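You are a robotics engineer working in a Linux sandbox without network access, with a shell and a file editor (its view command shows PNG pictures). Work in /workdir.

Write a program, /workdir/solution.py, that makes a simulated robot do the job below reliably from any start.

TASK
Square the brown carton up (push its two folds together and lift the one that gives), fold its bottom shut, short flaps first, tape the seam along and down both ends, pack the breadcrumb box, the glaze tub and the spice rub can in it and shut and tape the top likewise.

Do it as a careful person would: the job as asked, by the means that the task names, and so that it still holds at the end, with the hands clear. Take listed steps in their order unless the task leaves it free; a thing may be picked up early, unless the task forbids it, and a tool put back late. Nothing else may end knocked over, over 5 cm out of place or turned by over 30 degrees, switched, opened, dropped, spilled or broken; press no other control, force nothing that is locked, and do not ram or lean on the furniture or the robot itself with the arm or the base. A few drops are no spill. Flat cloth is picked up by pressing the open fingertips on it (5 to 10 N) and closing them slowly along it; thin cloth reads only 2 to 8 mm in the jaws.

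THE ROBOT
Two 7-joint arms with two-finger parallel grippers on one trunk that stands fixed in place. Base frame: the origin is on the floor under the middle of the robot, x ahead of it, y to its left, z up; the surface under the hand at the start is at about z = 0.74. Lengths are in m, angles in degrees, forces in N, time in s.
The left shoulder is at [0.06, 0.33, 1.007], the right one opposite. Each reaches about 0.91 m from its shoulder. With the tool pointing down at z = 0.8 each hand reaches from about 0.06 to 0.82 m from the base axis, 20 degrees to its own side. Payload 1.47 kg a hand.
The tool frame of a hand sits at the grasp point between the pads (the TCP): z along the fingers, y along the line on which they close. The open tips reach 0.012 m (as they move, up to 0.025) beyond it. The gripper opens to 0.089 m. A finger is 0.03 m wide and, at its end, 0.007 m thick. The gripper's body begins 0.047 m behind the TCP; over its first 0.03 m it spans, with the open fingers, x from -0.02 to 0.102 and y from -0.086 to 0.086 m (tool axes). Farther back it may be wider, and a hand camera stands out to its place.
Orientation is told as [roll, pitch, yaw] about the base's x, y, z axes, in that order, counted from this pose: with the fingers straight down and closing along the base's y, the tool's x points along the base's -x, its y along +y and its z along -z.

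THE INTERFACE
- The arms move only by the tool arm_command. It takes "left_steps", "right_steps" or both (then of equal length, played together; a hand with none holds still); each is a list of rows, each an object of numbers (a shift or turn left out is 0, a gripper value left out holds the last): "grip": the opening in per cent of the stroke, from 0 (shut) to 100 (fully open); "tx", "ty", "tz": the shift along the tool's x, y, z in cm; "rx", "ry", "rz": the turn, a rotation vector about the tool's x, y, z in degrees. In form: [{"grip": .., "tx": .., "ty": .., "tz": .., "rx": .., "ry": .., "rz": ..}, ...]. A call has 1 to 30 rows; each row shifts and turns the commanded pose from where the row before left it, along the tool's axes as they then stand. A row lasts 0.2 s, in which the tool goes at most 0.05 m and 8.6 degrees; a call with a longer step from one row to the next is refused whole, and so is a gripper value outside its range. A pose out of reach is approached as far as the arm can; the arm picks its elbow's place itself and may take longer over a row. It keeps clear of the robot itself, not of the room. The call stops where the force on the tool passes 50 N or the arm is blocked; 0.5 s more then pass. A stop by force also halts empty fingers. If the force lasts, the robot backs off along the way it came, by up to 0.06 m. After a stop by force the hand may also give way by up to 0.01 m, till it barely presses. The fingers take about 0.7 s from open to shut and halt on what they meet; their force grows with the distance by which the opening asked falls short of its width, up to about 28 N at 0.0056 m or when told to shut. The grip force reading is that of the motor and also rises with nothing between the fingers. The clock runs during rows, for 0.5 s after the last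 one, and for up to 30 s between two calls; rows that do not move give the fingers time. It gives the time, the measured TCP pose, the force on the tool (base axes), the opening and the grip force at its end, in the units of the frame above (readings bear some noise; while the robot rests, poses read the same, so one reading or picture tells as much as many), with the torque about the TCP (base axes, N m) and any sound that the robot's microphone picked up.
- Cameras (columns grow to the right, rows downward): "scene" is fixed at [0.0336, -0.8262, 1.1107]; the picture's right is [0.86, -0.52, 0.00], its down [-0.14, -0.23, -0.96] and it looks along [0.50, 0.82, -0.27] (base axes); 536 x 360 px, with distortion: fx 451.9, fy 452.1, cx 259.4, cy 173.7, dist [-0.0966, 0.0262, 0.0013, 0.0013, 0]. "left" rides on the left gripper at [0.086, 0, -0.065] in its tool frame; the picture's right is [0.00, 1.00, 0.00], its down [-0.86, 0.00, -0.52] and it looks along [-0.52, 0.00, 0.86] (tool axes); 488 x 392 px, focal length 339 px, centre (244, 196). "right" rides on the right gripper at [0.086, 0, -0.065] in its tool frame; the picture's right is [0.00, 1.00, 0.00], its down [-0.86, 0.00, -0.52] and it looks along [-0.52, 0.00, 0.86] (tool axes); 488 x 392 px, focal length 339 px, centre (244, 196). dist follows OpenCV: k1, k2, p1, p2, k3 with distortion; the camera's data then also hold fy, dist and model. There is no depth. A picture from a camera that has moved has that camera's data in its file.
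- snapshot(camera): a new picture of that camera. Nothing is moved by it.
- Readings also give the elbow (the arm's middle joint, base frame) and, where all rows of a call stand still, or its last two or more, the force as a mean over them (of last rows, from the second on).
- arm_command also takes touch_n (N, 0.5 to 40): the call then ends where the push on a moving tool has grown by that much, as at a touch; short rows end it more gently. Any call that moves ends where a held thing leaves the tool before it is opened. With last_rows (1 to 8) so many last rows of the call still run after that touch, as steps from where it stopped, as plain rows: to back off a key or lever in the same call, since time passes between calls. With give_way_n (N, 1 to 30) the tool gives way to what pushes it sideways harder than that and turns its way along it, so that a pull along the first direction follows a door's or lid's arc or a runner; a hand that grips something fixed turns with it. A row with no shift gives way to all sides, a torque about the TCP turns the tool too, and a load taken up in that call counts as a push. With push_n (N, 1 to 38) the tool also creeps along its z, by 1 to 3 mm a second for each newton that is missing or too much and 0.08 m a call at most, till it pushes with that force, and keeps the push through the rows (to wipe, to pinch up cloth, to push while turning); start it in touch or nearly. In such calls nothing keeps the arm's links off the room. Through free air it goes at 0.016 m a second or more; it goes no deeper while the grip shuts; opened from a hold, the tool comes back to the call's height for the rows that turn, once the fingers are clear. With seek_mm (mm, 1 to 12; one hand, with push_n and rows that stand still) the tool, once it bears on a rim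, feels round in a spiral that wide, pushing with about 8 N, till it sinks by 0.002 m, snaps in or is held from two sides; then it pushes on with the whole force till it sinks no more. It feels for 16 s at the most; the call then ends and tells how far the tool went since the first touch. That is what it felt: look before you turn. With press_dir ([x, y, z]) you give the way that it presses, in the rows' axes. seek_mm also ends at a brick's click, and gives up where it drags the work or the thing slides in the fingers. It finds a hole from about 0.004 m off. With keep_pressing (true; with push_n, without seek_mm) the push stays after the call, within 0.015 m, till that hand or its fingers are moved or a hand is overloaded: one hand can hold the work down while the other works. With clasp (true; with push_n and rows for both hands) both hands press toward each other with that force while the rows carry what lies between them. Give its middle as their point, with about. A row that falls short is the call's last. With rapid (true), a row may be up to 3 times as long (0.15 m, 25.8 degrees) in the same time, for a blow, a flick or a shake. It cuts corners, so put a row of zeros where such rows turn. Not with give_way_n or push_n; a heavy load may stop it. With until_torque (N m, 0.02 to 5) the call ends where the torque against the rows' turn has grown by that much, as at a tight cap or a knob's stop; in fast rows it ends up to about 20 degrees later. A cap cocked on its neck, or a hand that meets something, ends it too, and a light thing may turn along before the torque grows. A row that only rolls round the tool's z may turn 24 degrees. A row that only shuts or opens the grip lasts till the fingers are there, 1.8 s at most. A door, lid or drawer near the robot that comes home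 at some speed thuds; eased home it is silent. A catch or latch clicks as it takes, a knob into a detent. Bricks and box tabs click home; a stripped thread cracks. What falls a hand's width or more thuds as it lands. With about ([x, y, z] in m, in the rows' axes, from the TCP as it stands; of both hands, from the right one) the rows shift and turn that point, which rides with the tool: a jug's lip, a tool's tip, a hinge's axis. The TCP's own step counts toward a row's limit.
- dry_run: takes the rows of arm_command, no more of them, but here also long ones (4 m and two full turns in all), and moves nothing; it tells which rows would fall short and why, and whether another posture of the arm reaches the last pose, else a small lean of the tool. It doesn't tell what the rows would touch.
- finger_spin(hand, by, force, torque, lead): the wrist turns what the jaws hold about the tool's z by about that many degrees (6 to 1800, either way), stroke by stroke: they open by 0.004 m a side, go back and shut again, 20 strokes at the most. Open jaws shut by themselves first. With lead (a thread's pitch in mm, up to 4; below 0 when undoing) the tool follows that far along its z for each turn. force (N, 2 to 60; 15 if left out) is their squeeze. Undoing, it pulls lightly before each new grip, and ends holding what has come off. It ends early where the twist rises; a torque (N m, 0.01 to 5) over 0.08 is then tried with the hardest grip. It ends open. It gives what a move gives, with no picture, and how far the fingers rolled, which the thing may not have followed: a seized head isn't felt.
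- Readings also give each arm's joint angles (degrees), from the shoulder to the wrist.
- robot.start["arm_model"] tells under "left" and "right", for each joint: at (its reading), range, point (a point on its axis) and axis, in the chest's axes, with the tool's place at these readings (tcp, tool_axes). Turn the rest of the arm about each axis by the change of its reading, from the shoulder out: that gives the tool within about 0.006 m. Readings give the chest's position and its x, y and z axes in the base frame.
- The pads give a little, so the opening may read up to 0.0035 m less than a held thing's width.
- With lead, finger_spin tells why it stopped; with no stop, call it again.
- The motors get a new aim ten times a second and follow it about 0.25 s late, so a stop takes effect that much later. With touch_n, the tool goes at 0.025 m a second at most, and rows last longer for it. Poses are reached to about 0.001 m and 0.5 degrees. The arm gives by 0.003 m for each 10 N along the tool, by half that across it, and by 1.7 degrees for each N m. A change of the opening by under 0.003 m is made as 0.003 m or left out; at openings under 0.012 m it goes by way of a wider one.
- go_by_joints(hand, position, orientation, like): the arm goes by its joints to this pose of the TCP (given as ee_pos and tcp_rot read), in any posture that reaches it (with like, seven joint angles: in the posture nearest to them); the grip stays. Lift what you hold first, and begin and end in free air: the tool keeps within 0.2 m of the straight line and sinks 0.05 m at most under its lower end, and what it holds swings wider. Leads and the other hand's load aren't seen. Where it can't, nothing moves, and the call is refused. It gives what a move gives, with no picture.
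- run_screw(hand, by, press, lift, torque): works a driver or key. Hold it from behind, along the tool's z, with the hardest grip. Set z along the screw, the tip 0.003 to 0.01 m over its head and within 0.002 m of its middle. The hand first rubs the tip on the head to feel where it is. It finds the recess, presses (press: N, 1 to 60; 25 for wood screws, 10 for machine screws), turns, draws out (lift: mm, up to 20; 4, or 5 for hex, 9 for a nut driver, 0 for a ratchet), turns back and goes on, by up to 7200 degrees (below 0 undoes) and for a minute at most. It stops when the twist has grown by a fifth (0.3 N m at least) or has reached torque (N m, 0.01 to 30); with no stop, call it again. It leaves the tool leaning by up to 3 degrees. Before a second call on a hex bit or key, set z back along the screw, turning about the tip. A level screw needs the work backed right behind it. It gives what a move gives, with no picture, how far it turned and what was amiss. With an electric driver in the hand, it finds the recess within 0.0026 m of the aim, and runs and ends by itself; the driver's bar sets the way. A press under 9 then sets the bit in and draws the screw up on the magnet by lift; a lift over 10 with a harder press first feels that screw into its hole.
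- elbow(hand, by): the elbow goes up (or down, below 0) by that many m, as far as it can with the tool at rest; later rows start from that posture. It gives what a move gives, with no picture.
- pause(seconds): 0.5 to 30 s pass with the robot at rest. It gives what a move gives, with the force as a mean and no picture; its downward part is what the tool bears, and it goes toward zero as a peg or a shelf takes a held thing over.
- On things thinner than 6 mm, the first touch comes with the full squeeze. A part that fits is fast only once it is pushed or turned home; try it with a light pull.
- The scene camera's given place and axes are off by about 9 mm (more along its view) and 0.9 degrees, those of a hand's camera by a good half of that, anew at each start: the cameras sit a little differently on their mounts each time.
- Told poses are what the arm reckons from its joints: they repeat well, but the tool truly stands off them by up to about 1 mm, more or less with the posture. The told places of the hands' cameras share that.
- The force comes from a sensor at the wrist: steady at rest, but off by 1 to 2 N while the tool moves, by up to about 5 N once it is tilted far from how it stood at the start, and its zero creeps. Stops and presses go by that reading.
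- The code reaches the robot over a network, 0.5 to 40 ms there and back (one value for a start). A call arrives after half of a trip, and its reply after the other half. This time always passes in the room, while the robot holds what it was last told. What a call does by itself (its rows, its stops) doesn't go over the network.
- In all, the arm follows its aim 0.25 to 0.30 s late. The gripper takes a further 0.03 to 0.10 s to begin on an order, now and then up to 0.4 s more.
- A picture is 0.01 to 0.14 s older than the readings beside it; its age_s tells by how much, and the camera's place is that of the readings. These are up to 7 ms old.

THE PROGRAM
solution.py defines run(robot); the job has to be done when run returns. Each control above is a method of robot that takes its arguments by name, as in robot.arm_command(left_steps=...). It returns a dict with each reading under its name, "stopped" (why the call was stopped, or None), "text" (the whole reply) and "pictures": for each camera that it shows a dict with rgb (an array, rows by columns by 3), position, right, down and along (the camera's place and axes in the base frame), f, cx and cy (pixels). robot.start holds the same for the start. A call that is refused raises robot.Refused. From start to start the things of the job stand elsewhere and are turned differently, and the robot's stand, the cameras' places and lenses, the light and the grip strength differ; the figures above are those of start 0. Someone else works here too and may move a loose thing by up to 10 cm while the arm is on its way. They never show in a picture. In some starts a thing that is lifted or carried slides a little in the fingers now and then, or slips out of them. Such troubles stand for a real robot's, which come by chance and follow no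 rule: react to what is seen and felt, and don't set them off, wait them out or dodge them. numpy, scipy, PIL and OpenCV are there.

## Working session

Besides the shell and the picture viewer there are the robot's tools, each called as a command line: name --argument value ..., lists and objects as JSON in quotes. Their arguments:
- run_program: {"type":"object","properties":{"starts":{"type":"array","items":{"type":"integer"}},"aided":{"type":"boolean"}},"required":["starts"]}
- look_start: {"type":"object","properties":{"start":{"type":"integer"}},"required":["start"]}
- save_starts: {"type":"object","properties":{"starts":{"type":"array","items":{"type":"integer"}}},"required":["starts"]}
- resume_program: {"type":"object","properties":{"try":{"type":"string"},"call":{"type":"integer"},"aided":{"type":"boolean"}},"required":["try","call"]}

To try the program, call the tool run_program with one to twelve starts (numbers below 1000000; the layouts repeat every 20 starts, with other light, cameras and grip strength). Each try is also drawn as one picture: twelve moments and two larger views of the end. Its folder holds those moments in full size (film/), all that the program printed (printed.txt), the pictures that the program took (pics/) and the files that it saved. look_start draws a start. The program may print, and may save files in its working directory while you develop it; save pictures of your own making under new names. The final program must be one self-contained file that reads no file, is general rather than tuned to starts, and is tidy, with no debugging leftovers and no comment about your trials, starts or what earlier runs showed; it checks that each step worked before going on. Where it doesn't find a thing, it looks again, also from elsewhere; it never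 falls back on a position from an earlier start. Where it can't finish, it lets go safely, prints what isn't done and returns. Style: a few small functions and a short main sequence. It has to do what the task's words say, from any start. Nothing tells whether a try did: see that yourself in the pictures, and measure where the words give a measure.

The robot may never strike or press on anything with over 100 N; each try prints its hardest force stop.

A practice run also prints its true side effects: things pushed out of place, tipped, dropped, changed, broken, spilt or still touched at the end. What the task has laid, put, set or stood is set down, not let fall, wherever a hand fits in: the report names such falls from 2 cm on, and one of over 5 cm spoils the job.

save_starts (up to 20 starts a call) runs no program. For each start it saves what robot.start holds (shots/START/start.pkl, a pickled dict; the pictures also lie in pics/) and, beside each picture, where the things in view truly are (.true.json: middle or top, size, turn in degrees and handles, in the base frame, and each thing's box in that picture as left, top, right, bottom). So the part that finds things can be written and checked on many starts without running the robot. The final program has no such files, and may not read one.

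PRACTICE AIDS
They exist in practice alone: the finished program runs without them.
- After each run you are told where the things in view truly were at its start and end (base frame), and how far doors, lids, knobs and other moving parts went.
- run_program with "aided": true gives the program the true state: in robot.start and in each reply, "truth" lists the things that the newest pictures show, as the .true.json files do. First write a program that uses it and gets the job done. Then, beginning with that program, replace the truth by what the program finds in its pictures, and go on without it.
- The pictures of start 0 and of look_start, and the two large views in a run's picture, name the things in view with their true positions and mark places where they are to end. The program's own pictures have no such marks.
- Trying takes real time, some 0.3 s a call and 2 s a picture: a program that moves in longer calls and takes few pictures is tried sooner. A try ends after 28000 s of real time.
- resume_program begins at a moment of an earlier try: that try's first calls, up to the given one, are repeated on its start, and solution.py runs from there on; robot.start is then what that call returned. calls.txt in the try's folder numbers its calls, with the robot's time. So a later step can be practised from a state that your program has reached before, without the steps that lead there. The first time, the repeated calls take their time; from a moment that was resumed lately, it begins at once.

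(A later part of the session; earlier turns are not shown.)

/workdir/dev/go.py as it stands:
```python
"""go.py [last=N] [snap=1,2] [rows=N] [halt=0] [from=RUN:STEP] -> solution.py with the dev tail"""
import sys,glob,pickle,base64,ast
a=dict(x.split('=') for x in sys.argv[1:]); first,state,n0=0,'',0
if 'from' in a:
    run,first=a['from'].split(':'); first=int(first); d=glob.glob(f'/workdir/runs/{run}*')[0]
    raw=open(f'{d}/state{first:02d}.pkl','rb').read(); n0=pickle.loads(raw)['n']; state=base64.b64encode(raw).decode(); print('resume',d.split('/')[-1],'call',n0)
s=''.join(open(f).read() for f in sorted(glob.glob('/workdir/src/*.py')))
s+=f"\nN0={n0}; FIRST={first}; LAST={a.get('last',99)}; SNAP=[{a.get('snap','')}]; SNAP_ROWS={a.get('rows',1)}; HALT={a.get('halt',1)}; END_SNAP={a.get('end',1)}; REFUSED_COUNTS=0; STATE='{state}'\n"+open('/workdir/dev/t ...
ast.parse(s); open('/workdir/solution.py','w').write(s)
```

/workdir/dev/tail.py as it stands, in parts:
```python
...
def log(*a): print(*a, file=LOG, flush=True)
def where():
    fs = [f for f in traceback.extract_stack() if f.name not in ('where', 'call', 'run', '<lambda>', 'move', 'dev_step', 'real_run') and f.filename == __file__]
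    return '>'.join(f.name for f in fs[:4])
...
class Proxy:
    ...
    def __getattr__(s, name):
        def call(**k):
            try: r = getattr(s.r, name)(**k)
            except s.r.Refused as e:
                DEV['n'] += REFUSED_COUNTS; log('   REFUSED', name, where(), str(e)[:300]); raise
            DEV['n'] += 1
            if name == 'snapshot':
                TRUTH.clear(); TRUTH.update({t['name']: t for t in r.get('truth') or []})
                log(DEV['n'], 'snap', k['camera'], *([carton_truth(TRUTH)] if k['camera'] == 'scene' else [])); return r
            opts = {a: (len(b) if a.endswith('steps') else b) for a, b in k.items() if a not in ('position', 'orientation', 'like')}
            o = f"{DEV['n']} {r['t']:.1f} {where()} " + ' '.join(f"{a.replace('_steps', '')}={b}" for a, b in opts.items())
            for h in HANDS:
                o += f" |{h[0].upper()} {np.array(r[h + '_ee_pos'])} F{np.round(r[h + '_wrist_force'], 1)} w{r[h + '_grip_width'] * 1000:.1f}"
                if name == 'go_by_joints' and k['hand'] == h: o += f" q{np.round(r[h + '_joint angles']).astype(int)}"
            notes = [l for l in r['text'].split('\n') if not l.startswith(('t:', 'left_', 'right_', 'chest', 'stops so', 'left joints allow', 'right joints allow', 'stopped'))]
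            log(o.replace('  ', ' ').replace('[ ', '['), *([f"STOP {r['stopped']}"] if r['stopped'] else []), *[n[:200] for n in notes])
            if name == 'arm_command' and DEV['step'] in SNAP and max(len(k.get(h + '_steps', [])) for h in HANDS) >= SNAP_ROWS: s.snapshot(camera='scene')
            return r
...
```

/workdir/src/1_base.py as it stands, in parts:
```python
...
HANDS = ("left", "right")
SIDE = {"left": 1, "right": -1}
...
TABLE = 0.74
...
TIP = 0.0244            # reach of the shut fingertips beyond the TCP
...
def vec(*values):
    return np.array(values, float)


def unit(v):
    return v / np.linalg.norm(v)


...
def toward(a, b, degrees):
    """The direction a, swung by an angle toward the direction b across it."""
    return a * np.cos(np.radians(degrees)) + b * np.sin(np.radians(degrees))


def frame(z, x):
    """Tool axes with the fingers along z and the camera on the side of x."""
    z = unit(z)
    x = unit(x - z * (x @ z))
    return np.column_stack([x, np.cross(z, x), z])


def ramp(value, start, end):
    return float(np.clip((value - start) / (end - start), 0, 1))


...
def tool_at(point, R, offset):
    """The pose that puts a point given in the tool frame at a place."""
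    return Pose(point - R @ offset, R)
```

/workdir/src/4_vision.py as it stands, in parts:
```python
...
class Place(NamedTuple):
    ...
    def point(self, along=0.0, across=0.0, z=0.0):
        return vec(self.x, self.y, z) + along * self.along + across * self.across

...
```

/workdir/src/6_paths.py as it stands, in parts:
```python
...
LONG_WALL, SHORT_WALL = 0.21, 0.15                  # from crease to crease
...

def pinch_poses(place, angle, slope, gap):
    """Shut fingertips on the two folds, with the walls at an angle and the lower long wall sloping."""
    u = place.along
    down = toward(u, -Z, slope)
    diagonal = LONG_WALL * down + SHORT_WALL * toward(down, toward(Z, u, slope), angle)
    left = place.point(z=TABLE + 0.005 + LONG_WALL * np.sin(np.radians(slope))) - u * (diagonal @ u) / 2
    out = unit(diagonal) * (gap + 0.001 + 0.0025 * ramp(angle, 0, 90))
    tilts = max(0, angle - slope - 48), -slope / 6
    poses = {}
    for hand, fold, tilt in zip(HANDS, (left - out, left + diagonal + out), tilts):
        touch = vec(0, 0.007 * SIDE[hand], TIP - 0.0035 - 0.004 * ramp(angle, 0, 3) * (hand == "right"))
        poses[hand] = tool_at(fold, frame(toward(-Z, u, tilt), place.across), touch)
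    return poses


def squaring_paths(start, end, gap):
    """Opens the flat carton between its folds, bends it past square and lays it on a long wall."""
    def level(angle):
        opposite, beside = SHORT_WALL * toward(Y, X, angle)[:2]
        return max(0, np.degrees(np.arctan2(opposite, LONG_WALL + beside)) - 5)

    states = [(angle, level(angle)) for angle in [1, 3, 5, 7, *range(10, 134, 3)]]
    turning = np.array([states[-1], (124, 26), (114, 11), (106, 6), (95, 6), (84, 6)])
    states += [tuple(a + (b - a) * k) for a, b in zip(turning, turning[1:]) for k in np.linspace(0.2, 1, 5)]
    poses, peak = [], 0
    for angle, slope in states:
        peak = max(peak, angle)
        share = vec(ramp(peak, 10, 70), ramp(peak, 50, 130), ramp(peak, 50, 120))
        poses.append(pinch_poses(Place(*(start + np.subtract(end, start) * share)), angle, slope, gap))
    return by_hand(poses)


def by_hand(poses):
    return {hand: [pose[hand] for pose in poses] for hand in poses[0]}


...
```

```bash
cd /workdir; cat dev/e7.py
```

```text
def main(b):
    C = b.truth['brown carton']; c = V(*C['centre']); c[2] = .74
    u = rot(Z, C['yaw']) @ X; a = np.cross(Z, u)   # u toward the right fold, a toward the top flaps
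    R = frame(-Z, -a)
    R2 = frame(-Z, a)
    PL, PR = V(0, .007, .017), V(0, .007, .017)
    def hands(lf, th, roll, tilt):
        Q = rot(a, -roll); t = np.radians(th)
        rf = lf + Q @ (u * (.21 + .15 * np.cos(t)) + Z * .15 * np.sin(t))
        RL = rot(a, -tilt) @ R2
        return (lf - RL @ PL, RL, None), (rf - R @ PR, R, None)
    lf = c - u * .106 + Z * .009
    L, Rr = hands(lf, 0, 0, 0)
    b.ready('left', [(L[0] - u * .015 + Z * .12, R2), (L[0], R2), hands(lf + u * .1 + Z * .03, 90, 0, 55)[0]])
    b.ready('right', [(Rr[0] + u * .02 + Z * .12, R), (Rr[0], R), hands(lf + u * .1, 120, 0, 50)[1]])
    b.play(left=b.via('left', [(L[0] - u * .01 + Z * .05, R2), (L[0] - u * .01, R2)], 0, step=.015), right=b.via('right', [(Rr[0] + u * .015 + Z * .05, R), (Rr[0] + u * .015, R)], 0, step=.015))
    b.play(left=b.via('left', [L[:2]], step=.004), right=b.via('right', [Rr[:2]], step=.004))
    b.take(b.r.pause(seconds=.5)); b.snap('scene'); b.brief('pinch')
    def state(th):
        k = np.clip((th - 25) / 50, 0, 1)
        roll = np.clip((th - 90) * .7, 0, 40)
        return hands(lf + u * .10 * np.clip((th - 15) / 60, 0, 1) + Z * (.02 * k + .21 * np.sin(np.radians(roll))), th, -roll, 55 * k)
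    def sweep(t0, t1):
        S = [state(t) for t in np.linspace(t0, t1, int(abs(t1 - t0) / 3) + 2)[1:]]
        b.play(left=[s[0] for s in S] + [S[-1][0]] * 3, right=[s[1] for s in S] + [S[-1][1]] * 3)
        b.snap('scene', f's{t1}'); b.brief(t1)
    ts = [0, 45, 90, 105, 120, 135, 120, 105, 90, 80, 70, 60]
    for t0, t1 in zip(ts, ts[1:]):
        sweep(t0, t1)
        if t1 == 135:
            for i in range(2): b.take(b.r.pause(seconds=8)); b.brief('wait')
```

```bash
cd /workdir; python3 - <<'E'
s=open('dev/tail.py').read()
s=s.replace("""        def call(**k):
""","""        def call(**k):
            rows = max(len(k.get(h + '_steps', [])) for h in HANDS)
            if DEV['step'] in SNAP and rows > CHUNK:
                for i in range(0, rows, CHUNK):
                    r = call(**{a: b[i:i + CHUNK] if a.endswith('_steps') else b for a, b in k.items()})
                    if r['stopped']: break
                return r
""")
s=s.replace("'dev_step', 'real_run')","'wrapped', 'best_fit')")
s=s.replace("max(len(k.get(h + '_steps', [])) for h in HANDS) >= SNAP_ROWS: s.snapshot(camera='scene')","rows >= SNAP_ROWS and any(w in where() for w in ONLY): s.snapshot(camera='scene')")
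s=s.replace("if DEV['step'] in SNAP and rows > CHUNK:","if DEV['step'] in SNAP and rows > CHUNK and not any(w in where() for w in ('withdraw', 'ready', 'find')):")
s=s.replace("and any(w in where() for w in ONLY)","and not any(w in where() for w in ('withdraw', 'ready', 'find'))")
open('dev/tail.py','w').write(s)
s=open('dev/go.py').read()
s=s.replace("HALT={","CHUNK={a.get('chunk',99)}; HALT={")
open('dev/go.py','w').write(s)
E
cat > dev/lg.sh <<'E'
#!/bin/bash
# lg.sh RUN [pattern-from] : compact log
d=$(ls -d /workdir/runs/$1* | head -1); sed -n "/${2:-====}/,\$p" $d/log.txt | grep -v "snap left\|snap right" | sed 's/\b0\.\([0-9]\)/.\1/g; s/  */ /g; s/ \]/]/g' | cut -c1-${3:-260}
E
chmod +x dev/lg.sh; python3 dev/go.py from=029_start0:1 last=1 snap=1 rows=4 chunk=5
```

```text
resume 029_start0 call 13
```

resume_program --try "029_start0" --call 13 --aided true

```text
start 0: the program ran to its end; ended at 63 s after 51 calls; force stops 0; side effects: none; picture: runs/030_start0/film.png
truly, at the start (base frame, m): brown carton middle [0.364, -0.026, 0.742], turned -80.0 degrees; breadcrumb box middle [0.248, 0.148, 0.76], turned 167.0 degrees; brown carton inside top [0.32, -0.034, 0.818], turned -80.0 degrees; glaze tub middle [0.482, 0.167, 0.761], turned 135.0 degrees; spice rub can middle [0.387, 0.211, 0.758], turned 71.0 degrees; brown carton back top flap middle [0.477, -0.159, 0.751], turned to 0.0 degrees (shut 90.0, open 0.0); brown carton back wall middle [0.389, -0.174, 0.751], turned to 178.0 degrees (shut 90.0, open 0.0); brown carton right top flap middle [0.478, -0.189, 0.744], turned to -0.0 degrees (shut 90.0, open 0.0); brown carton right wall middle [0.395, -0.204, 0.744], turned to 2.0 degrees (shut 90.0, open 0.0); brown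 carton left top flap middle [0.443, 0.018, 0.748], turned to 0.0 degrees (shut 90.0, open 0.0); brown carton front top flap middle [0.452, -0.011, 0.742], turned to 0.0 degrees (shut 90.0, open 0.0); brown carton back bottom flap middle [0.302, -0.189, 0.751], turned to 0.0 degrees (shut 90.0, open 0.0); brown carton left wall middle [0.359, 0.004, 0.748], turned to 2.0 degrees (shut 90.0, open 0.0); brown carton right bottom flap middle [0.311, -0.218, 0.744], turned to -0.0 degrees (shut 90.0, open 0.0); carton leaflet middle [0.703, -0.194, 0.873], turned -90.0 degrees; brown carton front bottom flap middle [0.277, -0.041, 0.742], turned to 0.0 degrees (shut 90.0, open 0.0)
truly, at the end (base frame, m): breadcrumb box middle [0.248, 0.148, 0.76], turned 167.0 degrees; brown carton inside top [0.332, -0.026, 0.818], turned -84.0 degrees; glaze tub middle [0.482, 0.167, 0.761], turned 135.0 degrees; spice rub can middle [0.387, 0.211, 0.758], turned 71.0 degrees; brown carton back bottom flap middle [0.303, -0.179, 0.761], turned to 0.0 degrees (shut 90.0, open 0.0); brown carton left top flap middle [0.458, 0.017, 0.753], turned to 0.0 degrees (shut 90.0, open 0.0); brown carton left wall middle [0.374, 0.009, 0.753], turned to 5.9 degrees (shut 90.0, open 0.0); brown carton back wall middle [0.391, -0.17, 0.761], turned to 174.1 degrees (shut 90.0, open 0.0); brown carton right bottom flap middle [0.31, -0.209, 0.749], turned to -0.0 degrees (shut 90.0, open 0.0); brown carton right wall middle [0.394, -0.201, 0.749], turned to 5.9 degrees (shut 90.0, open 0.0); brown carton front top flap middle [0.465, -0.013, 0.742], turned to 0.4 degrees (shut 90.0, open 0.0); brown carton left bottom flap middle [0.289, 0.001, 0.753], turned to 0.2 degrees (shut 90.0, open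 0.0); brown carton back top flap middle [0.48, -0.161, 0.761], turned to 0.0 degrees (shut 90.0, open 0.0)
truly, parts that move: brown carton back top flap turns from 90 (shut) to 0 (open) degrees: 0 at the start, 0 to 0 on the way, 0 at the end; brown carton back wall turns from 90 (shut) to 0 (open) degrees: 178 at the start, 125 to 178 on the way, 174.1 at the end; brown carton right top flap turns from 90 (shut) to 0 (open) degrees: -0 at the start, -0 to -0 on the way, 0 at the end; brown carton right wall turns from 90 (shut) to 0 (open) degrees: 2 at the start, 2 to 55 on the way, 5.9 at the end; brown carton left top flap turns from 90 (shut) to 0 (open) degrees: 0 at the start, 0 to 0.1 on the way, 0 at the end; brown carton front top flap turns from 90 (shut) to 0 (open) degrees: 0 at the start, 0 to 0.8 on the way, 0.4 at the end; brown carton back bottom flap turns from 90 (shut) to 0 (open) degrees: 0 at the start, 0 to 0 on the way, 0 at the end; brown carton left wall turns from 90 (shut) to 0 (open) degrees: 2 at the start, 2 to 55 on the way, 5.9 at the end
!! 1 Missed('the carton did not open')
```

```bash
cd /workdir; dev/lg.sh 030 | sed -n '12,42p' | cut -c1-140; cd runs/030_start0/pics; ls *scene.png | tr '\n' ' '
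```

```text
25 28.7 square left=1 right=1 |L [.344 .087 .766] F[-.8 3.9 .9] w0.0 |R [.403 -.287 .766] F[.6 -4. -.4] w0.0
26 29.5 square left=1 right=1 |L [.344 .087 .766] F[-1.3 7. 2.3] w0.0 |R [.403 -.287 .767] F[.7 -6.2 -.3] w0.0
27 31.2 square left=5 right=5 |L [.344 .087 .766] F[-.3 4.3 .1] w0.0 |R [.403 -.286 .789] F[.8 -4.7 .2] w0.0
28 snap scene mid=[ .377 -.096 .758] yaw=-80.0 tilt=4 bb=0 bt=0 bW=178 fb=0 ft=0 lb=0 lt=0 lW=2 rb=-0 rt=-0 rW=2
29 32.8 square left=5 right=5 |L [.345 .086 .784] F[-1.3 9.8 -1.5] w0.0 |R [.404 -.285 .813] F[1.4 -9.6 .4] w0.0
30 snap scene mid=[ .378 -.095 .778] yaw=-80.0 tilt=5 bb=0 bt=0 bW=178 fb=0 ft=0 lb=0 lt=0 lW=2 rb=-0 rt=-0 rW=2
31 34.4 square left=5 right=5 |L [.348 .077 .807] F[-.4 4.3 -.8] w0.0 |R [.404 -.277 .834] F[.3 -4.6 0.] w0.0
32 snap scene mid=[ .379 -.096 .8] yaw=-80.0 tilt=11 bb=0 bt=0 bW=141 fb=0 ft=0 lb=0 lt=0 lW=39 rb=-0 rt=-0 rW=39
33 35.9 square left=5 right=5 |L [.353 .067 .829] F[-.2 3.5 -.6] w0.0 |R [.403 -.27 .854] F[.3 -3.5 -.1] w0.0
34 snap scene mid=[ .382 -.098 .821] yaw=-81.0 tilt=17 bb=0 bt=0 bW=125 fb=0 ft=0 lb=0 lt=0 lW=55 rb=-0 rt=-0 rW=55
35 37.5 square left=5 right=5 |L [.362 .054 .85] F[0. 0. -.1] w0.0 |R [.397 -.26 .871] F[0. .2 -.1] w0.0
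36 snap scene mid=[ .384 -.094 .764] yaw=-84.0 tilt=0 bb=0 bt=0 bW=165 fb=0 ft=1 lb=0 lt=0 lW=15 rb=-0 rt=0 rW=15
37 39.1 square left=5 right=5 |L [.368 .042 .866] F[0. .1 -.1] w0.0 |R [.391 -.249 .887] F[-.1 0. -.1] w0.0
38 snap scene mid=[ .384 -.094 .764] yaw=-84.0 tilt=0 bb=0 bt=0 bW=165 fb=0 ft=1 lb=0 lt=0 lW=15 rb=-0 rt=0 rW=15
39 40.7 square left=5 right=5 |L [.374 .028 .88] F[.1 -.1 -.1] w0.0 |R [.386 -.235 .9] F[.1 0. -.2] w0.0
40 snap scene mid=[ .384 -.094 .764] yaw=-84.0 tilt=0 bb=0 bt=0 bW=165 fb=0 ft=1 lb=0 lt=0 lW=15 rb=-0 rt=0 rW=15
41 42.3 square left=5 right=5 |L [.378 .012 .889] F[.2 .2 0.] w0.0 |R [.381 -.219 .908] F[.2 0. 0.] w0.0
42 snap scene mid=[ .384 -.094 .764] yaw=-84.0 tilt=0 bb=0 bt=0 bW=165 fb=0 ft=1 lb=0 lt=0 lW=15 rb=-0 rt=0 rW=15
43 43.9 square left=5 right=5 |L [.38 -.006 .892] F[0. 0. .1] w0.0 |R [.38 -.202 .911] F[.1 -.1 .2] w0.0
44 snap scene mid=[ .384 -.094 .764] yaw=-84.0 tilt=0 bb=0 bt=0 bW=165 fb=0 ft=1 lb=0 lt=0 lW=15 rb=-0 rt=0 rW=15
45 45.5 square left=5 right=5 |L [.38 -.004 .854] F[.4 -.1 .1] w0.0 |R [.38 -.204 .911] F[-.2 .1 -.1] w0.0
46 snap scene mid=[ .384 -.094 .764] yaw=-84.0 tilt=0 bb=0 bt=0 bW=165 fb=0 ft=1 lb=0 lt=0 lW=15 rb=-0 rt=0 rW=15
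47 47.0 square left=5 right=5 |L [.379 .001 .801] F[.4 -.1 0.] w0.0 |R [.38 -.206 .91] F[-.1 .2 0.] w0.0
48 snap scene mid=[ .384 -.094 .764] yaw=-84.0 tilt=0 bb=0 bt=0 bW=165 fb=0 ft=1 lb=0 lt=0 lW=15 rb=-0 rt=0 rW=15
49 48.6 square left=5 right=5 |L [.379 .005 .777] F[.3 -.3 1.1] w0.0 |R [.38 -.21 .912] F[.1 .2 0.] w0.0
50 snap scene mid=[ .384 -.096 .752] yaw=-84.0 tilt=0 bb=0 bt=0 bW=174 fb=0 ft=0 lb=0 lt=0 lW=6 rb=-0 rt=0 rW=6
51 50.2 square left=5 right=5 |L [.379 .015 .776] F[0. -.1 .2] w0.0 |R [.38 -.223 .914] F[0. 0. 0.] w0.0
52 snap scene mid=[ .384 -.096 .751] yaw=-84.0 tilt=0 bb=0 bt=0 bW=175 fb=0 ft=0 lb=0 lt=0 lW=5 rb=-0 rt=0 rW=5
53 51.8 square left=5 right=5 |L [.38 .027 .78] F[.1 -.2 .1] w0.0 |R [.38 -.237 .912] F[0. .1 0.] w0.0
54 snap scene mid=[ .384 -.096 .752] yaw=-84.0 tilt=0 bb=0 bt=0 bW=174 fb=0 ft=0 lb=0 lt=0 lW=6 rb=-0 rt=0 rW=6
55 52.6 square left=1 right=1 |L [.379 .03 .781] F[.1 0. -.2] w0.0 |R [.38 -.239 .911] F[0. .2 .1] w0.0
025_scene.png 033_scene.png 035_scene.png 037_scene.png 039_scene.png 041_scene.png 043_scene.png 045_scene.png 047_scene.png 049_scene.png 051_scene.png 053_scene.png 055_scene.png 057_scene.png 059_scene.png 069_scene.png 070_scene.png 
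```

```bash
cd /workdir/runs/030_start0/pics; python3 - <<'E'
from PIL import Image
fs=['025','033','035','037','039','041']
W=Image.new('RGB',(1200,3*400))
for k,f in enumerate(fs):
    W.paste(Image.open(f+'_scene.png').crop((60,110,360,310)).resize((600,400),Image.LANCZOS),((k%2)*600,(k//2)*400))
W.save('/workdir/tmp/a.png')
E
```

```text
(no output)
```

View /workdir/tmp/a.png

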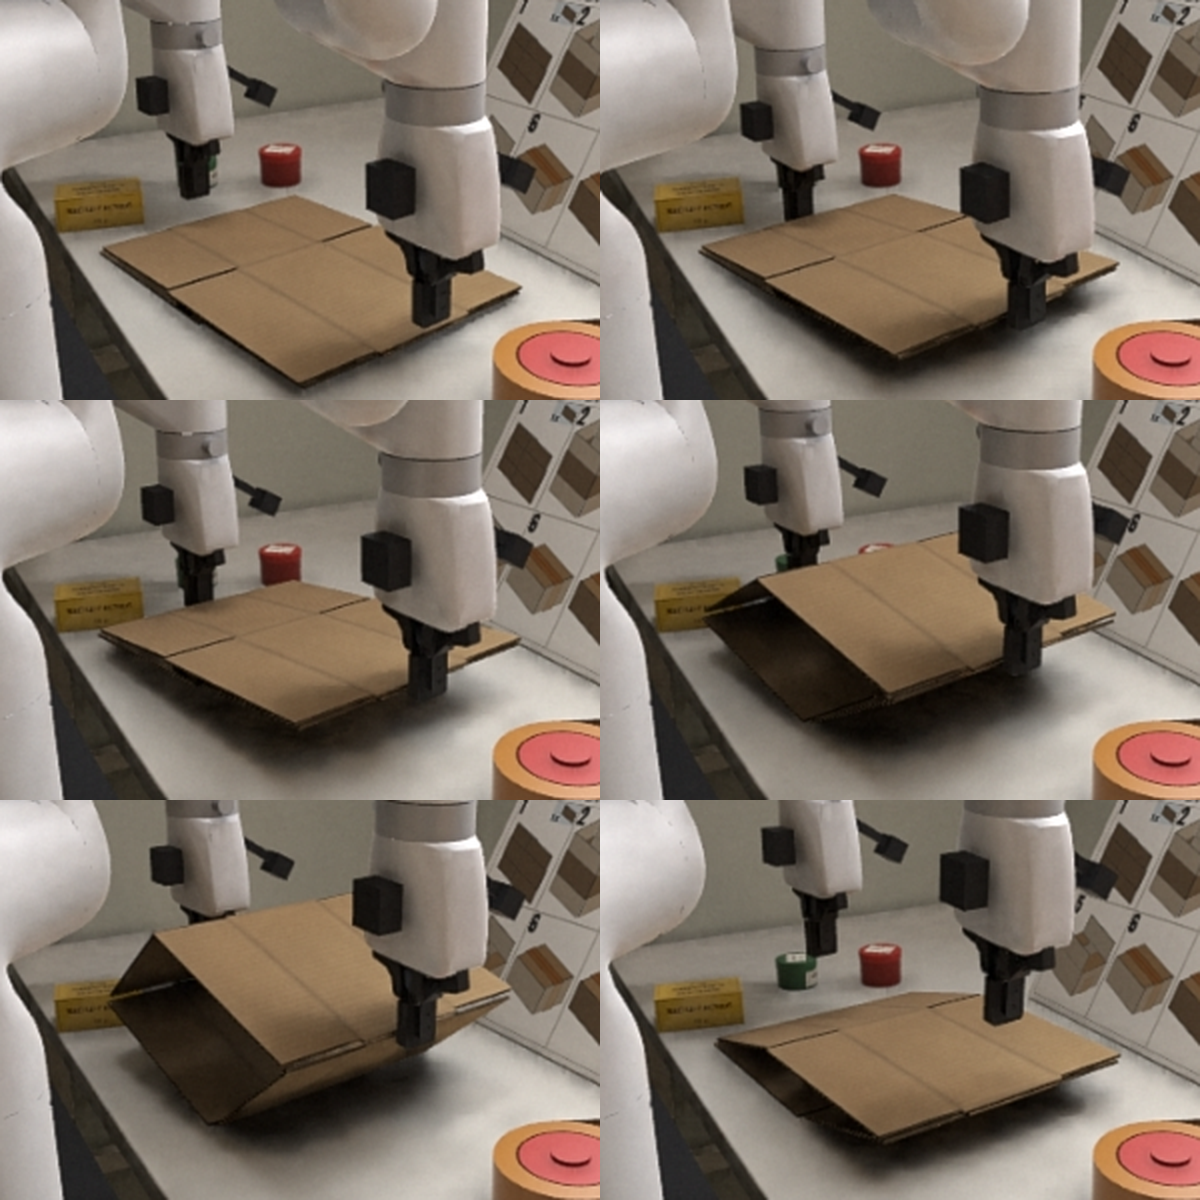

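```bash
cd /workdir; python3 - <<'E'
s=open('src/6_paths.py').read()
a=s.index('def pinch_poses'); b=s.index('def by_hand')
s=s[:a]+'''def pinch_poses(place, angle, slope, gap):
    """Shut fingertips on the two folds, with the walls at an angle and the lower long wall sloping."""
    u, steep = place.along, angle - slope
    down = toward(u, -Z, slope)
    diagonal = LONG_WALL * down + SHORT_WALL * toward(u, Z, steep)
    left = place.point(z=TABLE + 0.005 + LONG_WALL * np.sin(np.radians(slope))) - u * (diagonal @ u) / 2
    out = unit(diagonal) * (gap + 0.001 + 0.001 * ramp(angle, 0, 90))
    tilts = max(min(2 * slope, 30), steep - 48), -np.clip(min(angle - 5, 88 - steep), 0, 15)
    overlaps = 0.0035 + 0.006 * ramp(angle, 35, 75), 0.0035 + 0.004 * ramp(angle, 0, 3) + 0.007 * ramp(steep, 55, 80)
    return {hand: tool_at(fold, frame(toward(-Z, u, tilt), place.across), vec(0, 0.007 * SIDE[hand], TIP - overlap))
            for hand, fold, tilt, overlap in zip(HANDS, (left - out, left + diagonal + out), tilts, overlaps)}


def squaring_paths(start, end, gap):
    """Opens the flat carton between its folds, bends it past square and lays it on a long wall."""
    def level(angle):
        opposite, beside = SHORT_WALL * toward(Y, X, angle)[:2]
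        return (np.degrees(np.arctan2(opposite, LONG_WALL + beside)) - 5) * ramp(angle, 25, 60)

    states = [(angle, level(angle)) for angle in [1, 3, 5, 7, *range(10, 134, 3)]]
    turning = np.array([states[-1], (124, 26), (114, 11), (106, 6), (95, 6), (84, 6)])
    states += [tuple(a + (b - a) * k) for a, b in zip(turning, turning[1:]) for k in np.linspace(0.2, 1, 5)]
    poses, peak = [], 0
    for angle, slope in states:
        peak = max(peak, angle)
        share = vec(ramp(peak, 30, 90), ramp(peak, 50, 130), ramp(peak, 50, 120))
        place = Place(*(start + np.subtract(end, start) * share))
        poses.append(pinch_poses(place, angle, slope, gap - 0.003 * ramp(peak, 30, 10)))
    return by_hand(poses)


'''+s[b:]
open('src/6_paths.py','w').write(s)
E
python3 dev/go.py from=029_start0:1 last=2 snap=1,2 rows=4 chunk=5
```

```text
resume 029_start0 call 13
```

resume_program --try "029_start0" --call 13 --aided true

```text
start 0: the program ran to its end; ended at 129 s after 95 calls; force stops 0; side effects: none; picture: runs/031_start0/film.png
truly, at the start (base frame, m): brown carton middle [0.364, -0.026, 0.742], turned -80.0 degrees; breadcrumb box middle [0.248, 0.148, 0.76], turned 167.0 degrees; brown carton inside top [0.32, -0.034, 0.818], turned -80.0 degrees; glaze tub middle [0.482, 0.167, 0.761], turned 135.0 degrees; spice rub can middle [0.387, 0.211, 0.758], turned 71.0 degrees; brown carton back top flap middle [0.477, -0.159, 0.751], turned to 0.0 degrees (shut 90.0, open 0.0); brown carton back wall middle [0.389, -0.174, 0.751], turned to 178.0 degrees (shut 90.0, open 0.0); brown carton right top flap middle [0.478, -0.189, 0.744], turned to -0.0 degrees (shut 90.0, open 0.0); brown carton right wall middle [0.395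, -0.204, 0.744], turned to 2.0 degrees (shut 90.0, open 0.0); brown carton left top flap middle [0.443, 0.018, 0.748], turned to 0.0 degrees (shut 90.0, open 0.0); brown carton front top flap middle [0.452, -0.011, 0.742], turned to 0.0 degrees (shut 90.0, open 0.0); brown carton back bottom flap middle [0.302, -0.189, 0.751], turned to 0.0 degrees (shut 90.0, open 0.0); brown carton left wall middle [0.359, 0.004, 0.748], turned to 2.0 degrees (shut 90.0, open 0.0); brown carton right bottom flap middle [0.311, -0.218, 0.744], turned to -0.0 degrees (shut 90.0, open 0.0); carton leaflet middle [0.703, -0.194, 0.873], turned -90.0 degrees; brown carton front bottom flap middle [0.277, -0.041, 0.742], turned to 0.0 degrees (shut 90.0, open 0.0)
truly, at the end (base frame, m): brown carton middle [0.257, -0.111, 0.742], turned -85.0 degrees; glaze tub middle [0.482, 0.167, 0.761], turned 135.0 degrees; spice rub can middle [0.387, 0.211, 0.758], turned 71.0 degrees; brown carton back top flap middle [0.349, -0.135, 0.892], turned to 0.1 degrees (shut 90.0, open 0.0); brown carton right top flap middle [0.353, -0.226, 0.816], turned to -0.6 degrees (shut 90.0, open 0.0); brown carton back wall middle [0.26, -0.143, 0.892], turned to 102.4 degrees (shut 90.0, open 0.0); brown carton right wall middle [0.268, -0.233, 0.817], turned to 77.6 degrees (shut 90.0, open 0.0); brown carton left top flap middle [0.333, -0.013, 0.817], turned to 0.2 degrees (shut 90.0, open 0.0); brown carton back bottom flap middle [0.172, -0.151, 0.892], turned to 0.3 degrees (shut 90.0, open 0.0); red tape gun middle [0.405, -0.457, 0.769], turned 36.0 degrees; carton leaflet middle [0.703, -0.194, 0.873], turned -90.0 degrees; brown carton left wall middle [0.249, -0.02, 0.817], turned to 77.6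 degrees (shut 90.0, open 0.0); brown carton right bottom flap middle [0.184, -0.241, 0.816], turned to -0.0 degrees (shut 90.0, open 0.0); brown carton front top flap middle [0.346, -0.103, 0.742], turned to 1.0 degrees (shut 90.0, open 0.0)
truly, parts that move: brown carton back top flap turns from 90 (shut) to 0 (open) degrees: 0 at the start, 0 to 0.1 on the way, 0.1 at the end; brown carton back wall turns from 90 (shut) to 0 (open) degrees: 178 at the start, 45 to 178 on the way, 102.4 at the end; brown carton right top flap turns from 90 (shut) to 0 (open) degrees: -0 at the start, -1 to -0 on the way, -0.6 at the end; brown carton right wall turns from 90 (shut) to 0 (open) degrees: 2 at the start, 2 to 135 on the way, 77.6 at the end; brown carton left top flap turns from 90 (shut) to 0 (open) degrees: 0 at the start, 0 to 0.2 on the way, 0.2 at the end; brown carton front top flap turns from 90 (shut) to 0 (open) degrees: 0 at the start, 0 to 9.2 on the way, 1 at the end; brown carton back bottom flap turns from 90 (shut) to 0 (open) degrees: 0 at the start, 0 to 0.3 on the way, 0.3 at the end; brown carton left wall turns from 90 (shut) to 0 (open) degrees: 2 at the start, 2 to 135 on the way, 77.6 at the end
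!! 2 Missed('the carton did not stand up')
```

```bash
cd /workdir; dev/lg.sh 031 | sed -n '12,200p' | sed 's/ [bflr][bt]=-\?0\b//g; s/w0.0//g; s/left=5 right=5//' | cut -c1-200
```

```text
25 29.4 square left=1 right=1 |L [.345 .087 .766] F[-.8 1.3 .8]  |R [.403 -.287 .767] F[-.3 -1.5 .5] 
26 30.2 square left=1 right=1 |L [.345 .087 .766] F[-1. 3.2 1.3]  |R [.402 -.287 .767] F[-.1 -3.8 .8] 
27 31.0 square left=1 right=1 |L [.345 .087 .766] F[-.3 4.9 1.5]  |R [.402 -.287 .767] F[.6 -4.2 .3] 
28 31.8 square left=1 right=1 |L [.345 .087 .766] F[-1.9 6.3 2.4]  |R [.402 -.287 .767] F[.8 -6.8 1.] 
29 33.3 square  |L [.345 .087 .766] F[-1.6 10.7 3.5]  |R [.402 -.287 .787] F[1.2 -8.3 .1] 
30 snap scene mid=[ .377 -.096 .757] yaw=-80.0 tilt=4 bW=178 lW=2 rW=2
31 34.9 square  |L [.346 .084 .766] F[-2.4 13.6 5.2]  |R [.403 -.286 .825] F[1.4 -9.6 1.2] 
32 snap scene mid=[ .377 -.095 .778] yaw=-80.0 tilt=10 bW=178 lW=2 rW=2
33 36.5 square  |L [.347 .078 .78] F[-.5 4.6 -1.4]  |R [.403 -.279 .847] F[.3 -4.6 .6] 
34 snap scene mid=[ .378 -.097 .796] yaw=-80.0 tilt=3 bW=143 lW=37 rW=37
35 38.1 square  |L [.352 .075 .811] F[0. 3.7 -.5]  |R [.401 -.272 .857] F[.2 -3.4 .5] 
36 snap scene mid=[ .38 -.098 .819] yaw=-81.0 tilt=14 bW=125 lW=55 rW=55
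37 39.7 square  |L [.36 .061 .838] F[-.2 3.9 -.2]  |R [.395 -.264 .87] F[.2 -3.4 .8] 
38 snap scene mid=[ .381 -.1 .84] yaw=-83.0 tilt=22 bW=109 lW=71 rW=71
39 41.3 square  |L [.368 .045 .856] F[0. 3.3 0.]  |R [.391 -.251 .885] F[.3 -2.9 1.2] 
40 snap scene mid=[ .383 -.103 .856] yaw=-84.0 tilt=27 bW=93 lW=87 rW=87
41 42.9 square  |L [.375 .028 .872] F[0. 5.3 2.]  |R [.387 -.236 .896] F[-.2 -3.8 4.6] 
42 snap scene mid=[ .385 -.105 .87] yaw=-86.0 tilt=32 bW=77 lW=103 rW=103
43 44.5 square  |L [.381 .01 .885] F[.3 6.7 3.3]  |R [.383 -.218 .905] F[-1.6 -3.1 8.] 
44 snap scene mid=[ .386 -.106 .88] yaw=-88.0 tilt=37 bW=61 lW=119 rW=119
45 46.1 square  |L [.382 -.011 .888] F[.2 3.7 .9]  |R [.381 -.198 .909] F[.4 -1.8 5.1] 
46 snap scene mid=[ .385 -.109 .884] yaw=-88.0 tilt=40 bW=45 lW=135 rW=135
47 47.7 square  |L [.38 -.009 .851] F[.3 .8 -.7]  |R [.38 -.201 .906] F[-.1 -.1 2.8] 
48 snap scene mid=[ .384 -.111 .865] yaw=-88.0 tilt=28 bW=49 lW=131 rW=131
49 49.3 square  |L [.38 -.005 .798] F[.4 .8 -.8]  |R [.38 -.205 .903] F[0. -.6 .2] 
50 snap scene mid=[ .384 -.112 .836] yaw=-88.0 tilt=11 bW=60 lW=120 rW=120
51 50.9 square  |L [.381 -.002 .773] F[.6 1. -1.]  |R [.38 -.209 .904] F[-.4 -.9 .7] 
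52 snap scene mid=[ .385 -.114 .822] yaw=-89.0 tilt=3 bW=69 lW=111 rW=111
53 52.5 square  |L [.38 .01 .772] F[.2 -.2 .1]  |R [.38 -.222 .907] F[.8 0. 1.8] 
54 snap scene mid=[ .384 -.119 .817] yaw=-89.0 tilt=0 bW=78 lW=102 rW=102
55 54.1 square  |L [.38 .023 .776] F[.2 -.1 0.]  |R [.381 -.235 .908] F[-3.5 1.2 11.4] 
56 snap scene mid=[ .384 -.125 .818] yaw=-89.0 tilt=0 bW=82 lW=98 rW=98
57 54.8 square left=1 right=1 |L [.38 .026 .776] F[.3 -.1 .3]  |R [.381 -.239 .908] F[-1.2 .8 10.3] 
58 56.0 square left=3 right=3 |L [.38 .046 .776] F[.3 -.1 0.]  |R [.381 -.26 .908] F[-1.3 -.4 11.3] 
59 58.2 square>find>views_from>withdraw left=8 right=8 |L [.42 .046 1.08] F[-.1 0. -.3]  |R [.419 -.28 1.08] F[-.2 .1 -.4] 
60 60.1 square>find>views_from>swing hand=left |L [.329 .022 1.177] F[.5 0. 0.]  q[-24 -44 52 104 19 87 89] |R [.419 -.279 1.081] F[-.1 .2 0.] 
62 61.6 square>find>views_from>withdraw left=4 |L [.42 .029 1.178] F[.4 -.1 0.]  |R [.42 -.279 1.081] F[.5 -.2 0.] 
63 63.6 square>find>views_from>swing hand=right |L [.42 .03 1.177] F[-.1 0. 0.]  |R [.329 -.242 1.176] F[-.8 .2 -.1]  q[-7 -53 18 128 6 83 70]
 FIT#2 square>find>identify carton[0/2] .86 [ .382 -.145 -90.393] from [ .38 -.11 -90.] (2 views .2s) TRUE mid=[ .385 -.149 .818] yaw=-89.0 tilt=0 bW=100 lW=80 rW=80
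 FIT#3 square>find>identify carton[0/1] .86 [ .382 -.144 -90.36] from [ .548 -.581 -30.] (2 views .7s) TRUE mid=[ .385 -.149 .818] yaw=-89.0 tilt=0 bW=100 lW=80 rW=80
 FIT#4 square>find>identify carton[0/1] .68 [ .402 -.132 -181.22] from [ .409 -.186 -15.] (2 views .1s) TRUE mid=[ .385 -.149 .818] yaw=-89.0 tilt=0 bW=100 lW=80 rW=80
65 snap scene mid=[ .385 -.149 .818] yaw=-89.0 tilt=0 bW=100 lW=80 rW=80
==== 2 stand it bottom up (after call 65)
66 66.2 stand_up>tumble>approach>ready right=4 |L [.42 .03 1.177] F[-.3 .1 .1]  |R [.42 -.28 1.178] F[.1 .1 .6] 
67 68.3 stand_up>tumble>approach>ready hand=left |L [.42 .03 1.079] F[-.1 0. -.2]  q[-8 -3 46 101 2 81 110] |R [.42 -.28 1.177] F[0. .2 -.1] 
68 70.5 stand_up>tumble>approach>ready hand=right |L [.42 .03 1.08] F[-.2 .1 -.2]  |R [.42 -.301 1.08] F[.1 .4 0.]  q[-65 -41 48 119 29 91 48]
69 72.7 stand_up>tumble>approach>ready left=8 right=8 |L [.382 .014 .949] F[.4 -.1 -.3] w48.8 |R [.379 -.302 .949] F[-.2 0. -.3] w49.3
 FIT#5 stand_up>tumble>approach carton[0/1] .73 [ .385 -.162 -90.596] from [ .382 -.144 -90.36] (2 views .2s) TRUE mid=[ .385 -.149 .818] yaw=-89.0 tilt=0 bW=100 lW=80 rW=80
72 73.7 stand_up>tumble>approach left=1 right=1 |L [.386 -.004 .949] F[.4 .1 .2] w48.8 |R [.381 -.32 .949] F[0. .2 -.1] w49.3
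73 75.0 stand_up>tumble left=3 right=3 |L [.386 -.004 .842] F[.5 .8 .3] w48.8 |R [.381 -.319 .843] F[.1 .1 .1] w49.3
74 76.4 stand_up>tumble left=4 right=4 |L [.386 -.021 .842] F[.4 2.1 .5] w48.8 |R [.382 -.301 .843] F[.4 -1.6 .1] w49.3
75 snap scene mid=[ .385 -.155 .816] yaw=-89.0 tilt=0 bW=106 lW=74 rW=74
76 77.2 stand_up>tumble left=1 right=1 |L [.385 -.024 .842] F[-.8 5.2 1.8] w49.3 |R [.382 -.3 .844] F[.4 -4.6 1.9] w49.5
77 78.8 stand_up>tumble  clasp=True push_n=5 |L [.388 -.013 .897] F[-.1 5.2 -.6] w49.3 |R [.385 -.283 .898] F[.6 -5.3 -.5] w49.3
78 snap scene mid=[ .372 -.145 .857] yaw=-88.0 tilt=19 bW=95 lW=85 rW=85
79 80.4 stand_up>tumble  clasp=True push_n=5 |L [.389 .004 .915] F[-.1 3.6 -.7] w48.8 |R [.387 -.266 .916] F[.6 -3.5 -.7] w49.3
80 snap scene mid=[ .356 -.128 .887] yaw=-88.0 tilt=48 bW=96 ft=1 lW=84 rW=84
81 81.9 stand_up>tumble  clasp=True push_n=5 |L [.387 .022 .891] F[.4 4.4 2.6] w48.8 |R [.385 -.248 .892] F[-.3 -5.8 3.2] w49.5
82 snap scene mid=[ .353 -.113 .882] yaw=-88.0 tilt=59 bW=95 ft=9 lW=85 rW=85
83 82.9 stand_up>tumble left=2 right=2 clasp=True push_n=5 |L [.384 .025 .869] F[.4 4.3 2.8] w49.3 |R [.384 -.245 .87] F[.7 -5.2 3.] w49.5
84 84.3 stand_up>tumble left=4 right=4 |L [.383 .05 .868] F[0. -.2 -.1] w48.8 |R [.382 -.27 .868] F[0. .2 0.] w49.3
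85 snap scene mid=[ .208 -.12 .84] yaw=-88.0 tilt=12 bW=100 lW=80 rt=-1 rW=80
86 87.1 stand_up>find>views_from>withdraw left=11 right=11 |L [.42 .05 1.081] F[-.1 -.2 -.2] w48.8 |R [.42 -.277 1.081] F[.1 0. -.3] w49.3
87 88.7 stand_up>find>views_from>swing hand=left |L [.309 .022 1.177] F[.3 .2 .2] w48.8 q[18 -24 34 106 -8 85 113] |R [.42 -.277 1.081] F[-.1 .1 -.1] w49.3
89 90.9 stand_up>find>views_from>withdraw left=4 |L [.419 .029 1.177] F[-.1 .1 0.] w48.8 |R [.42 -.277 1.081] F[-.1 0. -.2] w49.3
90 92.7 stand_up>find>views_from>swing hand=right |L [.419 .029 1.177] F[-.2 0. 0.] w48.8 |R [.309 -.242 1.176] F[-.1 .2 -.2] w49.3 q[-11 -58 19 128 9 86 66]
 FIT#6 stand_up>find>identify carton[1/2] .72 [ .253 -.121 -84.093] from [ .36 -.11 -90.] (2 views .4s) TRUE mid=[ .259 -.127 .817] yaw=-85.0 tilt=0 bW=102 lW=78 rt=-1 rW=78
 FIT#7 stand_up>find>identify carton[0/1] .22 [ .258 -.136 -178.305] from [ .272 -.118 -180.] (2 views .3s) TRUE mid=[ .259 -.127 .817] yaw=-85.0 tilt=0 bW=102 lW=78 rt=-1 rW=78
 FIT#8 stand_up>find>identify carton[0/1] .72 [ .253 -.121 -83.877] from [ .266 -.144 -90.] (2 views .3s) TRUE mid=[ .259 -.127 .817] yaw=-85.0 tilt=0 bW=102 lW=78 rt=-1 rW=78
92 95.2 stand_up>find>views_from>withdraw right=4 |L [.419 .029 1.177] F[-.1 .2 -.1] w48.8 |R [.421 -.28 1.177] F[.1 .9 -.2] w49.3
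93 101.0 stand_up>find>views_from>swing hand=left |L [.477 .128 1.146] F[.3 0. .2] w48.8 q[-32 -30 30 127 69 73 -110] |R [.42 -.28 1.177] F[0. .3 -.1] w49.3
95 104.1 stand_up>find>views_from>swing hand=left |L [.388 .156 1.147] F[.2 -.1 .2] w48.8 q[-16 -57 33 137 25 60 7] |R [.42 -.28 1.177] F[-.1 .4 -.1] w49.3
97 106.4 stand_up>find>views_from>swing hand=left |L [.448 .138 1.131] F[.1 0. .2] w48.8 q[-23 -43 39 129 27 56 68] |R [.42 -.28 1.177] F[-.1 .2 -.1] w49.3
99 108.7 stand_up>find>views_from>swing hand=right |L [.448 .138 1.131] F[.3 .1 .1] w48.8 |R [.448 -.279 1.162] F[-.1 .1 -.1] w49.3 q[23 -29 -16 116 3 75 -6]
100 110.9 stand_up>find>views_from>swing hand=right |L [.448 .138 1.131] F[.1 .1 .1] w48.8 |R [.477 -.279 1.147] F[0. 0. 0.] w49.3 q[59 -49 -51 127 2 57 -78]
102 112.5 stand_up>find>views_from>swing hand=right |L [.448 .138 1.131] F[.3 .1 -.1] w48.8 |R [.432 -.287 1.147] F[.5 .2 0.] w49.3 q[25 -47 -22 137 7 55 -42]
103 114.0 stand_up>find>views_from>swing hand=right |L [.448 .138 1.131] F[.1 .1 .1] w48.8 |R [.388 -.297 1.147] F[.3 .1 .2] w49.3 q[-10 -58 10 144 13 58 -4]
105 116.0 stand_up>find>views_from>swing hand=right |L [.448 .138 1.131] F[.1 0. .1] w48.8 |R [.45 -.281 1.125] F[-.2 .1 -.3] w49.3 q[-28 -46 26 136 26 57 50]
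 FIT#9 stand_up>find>identify carton[1/2] .89 [ .253 -.115 -84.698] from [ .36 -.11 -90.] (6 views .9s) TRUE mid=[ .259 -.127 .817] yaw=-85.0 tilt=0 bW=102 ft=1 lW=78 rt=-1 rW=78
 FIT#10 stand_up>find>identify carton[0/1] .72 [ .297 -.111 -84.873] from [ .734 -.061 -135.] (6 views 4.9s) TRUE mid=[ .259 -.127 .817] yaw=-85.0 tilt=0 bW=102 ft=1 lW=78 rt=-1 rW=78
 FIT#11 stand_up>find>identify carton[0/1] .89 [ .269 -.113 -173.898] from [ .768 -.082 -45.] (6 views 6.3s) TRUE mid=[ .259 -.127 .817] yaw=-85.0 tilt=0 bW=102 ft=1 lW=78 rt=-1 rW=78
!!!! Missed('the carton did not stand up') 
107 snap scene mid=[ .259 -.127 .817] yaw=-85.0 tilt=0 bW=102 ft=1 lW=78 rt=-1 rW=78
108 snap scene mid=[ .259 -.127 .817] yaw=-85.0 tilt=0 bW=102 ft=1 lW=78 rt=-1 rW=78
```

```bash
cd /workdir; cut -c1-260 runs/009_start5/printed.txt | tail -24; cat dev/e8.py
```

```text
ready left 0.47 [ 60.   5. -23. 126.   2.  50.  35.] [ 17.  26.  17. 128.  99.  38. -59.]
ready right 0.13 [-105.   46.  108.  141.  -48.   66. -146.] [ -83.   37.  107.  137.  -41.   62. -130.]
[pinch] t=11.2 FL=[0.0, 4.4, 1.0] FR=[-0.4, -4.9, 0.5] bw=178.0 lw=2.0 | [0.43, -0.069, 0.742] yaw -90.0 tilt 0
[45] t=15.6 FL=[0.0, 3.7, -2.1] FR=[-0.2, -3.5, 0.2] bw=132.8 lw=47.2 | [0.43, -0.123, 0.749] yaw -90.0 tilt 1
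[90] t=20.1 FL=[0.4, 2.1, -2.3] FR=[-0.3, -1.5, 0.3] bw=86.6 lw=93.4 rw=93.4 | [0.43, -0.179, 0.765] yaw -90.0 tilt 1
[105] t=22.5 FL=[0.3, 2.9, -2.6] FR=[-0.1, -2.3, 0.8] bw=78.5 lw=101.5 rw=101.5 | [0.431, -0.194, 0.764] yaw -90.0 tilt 5
[120] t=25.0 FL=[0.2, 12.8, -1.7] FR=[0.0, -12.3, -0.6] bw=53.5 lw=126.5 rw=126.5 | [0.431, -0.21, 0.795] yaw -90.0 tilt 6
[135] t=27.5 FL=[-0.2, 19.3, 0.0] FR=[0.1, -18.8, -2.1] bw=45.0 lw=135.0 rw=135.0 | [0.43, -0.17, 0.811] yaw -91.0 tilt 24
[wait] t=36.1 FL=[-0.2, 19.5, 0.0] FR=[0.3, -18.6, -2.1] bw=45.0 lw=135.0 rw=135.0 | [0.43, -0.17, 0.811] yaw -91.0 tilt 24
[wait] t=44.6 FL=[0.1, 19.2, -0.1] FR=[0.1, -18.6, -2.3] bw=45.0 lw=135.0 rw=135.0 | [0.43, -0.17, 0.811] yaw -91.0 tilt 24
[120] t=47.0 FL=[0.6, 3.6, -1.4] FR=[-0.3, -3.0, -0.8] bw=53.4 lw=126.6 rw=126.6 | [0.43, -0.191, 0.799] yaw -89.0 tilt 13
[105] t=49.4 FL=[0.4, 0.8, -1.0] FR=[-0.3, 0.0, -0.4] bw=87.4 lw=92.6 | [0.43, -0.199, 0.742] yaw -90.0 tilt 0
[90] t=51.9 FL=[0.5, 0.7, -0.9] FR=[-0.2, 0.1, -0.2] bw=87.4 lw=92.6 | [0.43, -0.199, 0.742] yaw -90.0 tilt 0
[80] t=54.0 FL=[0.7, 0.9, -0.9] FR=[-0.4, -0.1, -0.1] bw=87.4 lw=92.6 rw=92.6 | [0.43, -0.199, 0.742] yaw -90.0 tilt 0
[70] t=56.0 FL=[0.3, 0.7, -0.9] FR=[-0.1, 0.2, -0.4] bw=87.4 lw=92.6 rw=92.6 | [0.43, -0.199, 0.742] yaw -90.0 tilt 0
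[60] t=58.1 FL=[0.4, 0.7, -0.8] FR=[-0.3, -0.2, -0.2] bw=87.4 lw=92.6 | [0.43, -0.199, 0.742] yaw -90.0 tilt 0
def clasp_pose(c, n, d, half, lean=46, gap=0):
    """hand on the wall whose inward normal is n, pointing along d in the wall's plane"""
    l = np.radians(lean); R = frame(d * np.cos(l) + n * np.sin(l), -n)
    return c - n * (half + gap) - R @ V(-.015, 0, .019), R
def main(b):
    b.snap('scene'); C = b.truth['brown carton']; c = V(*C['centre']); c[2] = .74 + .078
    u = rot(Z, C['yaw']) @ X; a = np.cross(Z, u)
    b.play(left=b.via('left', [(b.cmd['left'][0] - u * .02, None), (b.cmd['left'][0] - u * .04 + Z * .2, None)]), right=b.via('right', [(b.cmd['right'][0] + u * .02 + Z * .15, None)]))
    b.rise()
    def both(c, ang, gap=0, g=None):
        d = rot(-u, ang - 40) @ -Z
        return [(*clasp_pose(c + rot(-u, ang) @ Z * .015, n, d, .109, gap=gap), g) for n in (u, -u)]
    c1 = V(.42, -.14, .74 + .127)
    def mid(k):
        t = np.radians(90 * k); p = c + (c1 - c) * k
        p[2] = .74 + .078 * np.cos(t) + .127 * np.sin(t) + .012
        return p
    path = [both(c + Z * .006, 0)] + [both(mid(k), 90 * k) for k in np.linspace(0, 1, 22)] + [both(c1 + Z * .006, 90), both(c1 + Z * .002, 90), both(c1, 90)]
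    pre = both(c, 0, .025)
    for i, h in enumerate(('left', 'right')):
        b.ready(h, [high(pre[i]), both(c, 0)[i]] + [p[i] for p in path[::5]])
    b.both(both(c, 0, .025, 55))
    for gap in (.008, .004, .002, 0, -.002):
        b.both(both(c, 0, gap), step=.005); b.rest(gap)
        if np.dot(b.force('right') - b.force('left'), u) > 3: break
    b.snap('scene', 'c0'); b.brief('clasp')
    b.cmd = {h: both(c, 0)[i][:2] for i, h in enumerate(('left', 'right'))}
    rep = b.play(left=[p[0] for p in path], right=[p[1] for p in path], clasp=True, push_n=5)
    print(rep['text'])
    b.snap('scene', 'c1'); b.brief('turned'); b.sync()
    b.both(both(c1, 90, .02), step=.005)
    b.snap('scene', 'c2'); b.brief('free')
    b.both(both(c1 + Z * .15, 90, .06))
    b.snap('scene', 'c3'); b.brief('clear')
```

```bash
cd /workdir; sed -i 's/ + 0.007 \* ramp(steep, 55, 80)/ + 0.002 * ramp(steep, 55, 80)/' src/6_paths.py; python3 dev/go.py last=1 snap=1 rows=6 chunk=10
```

```text
(no output)
```

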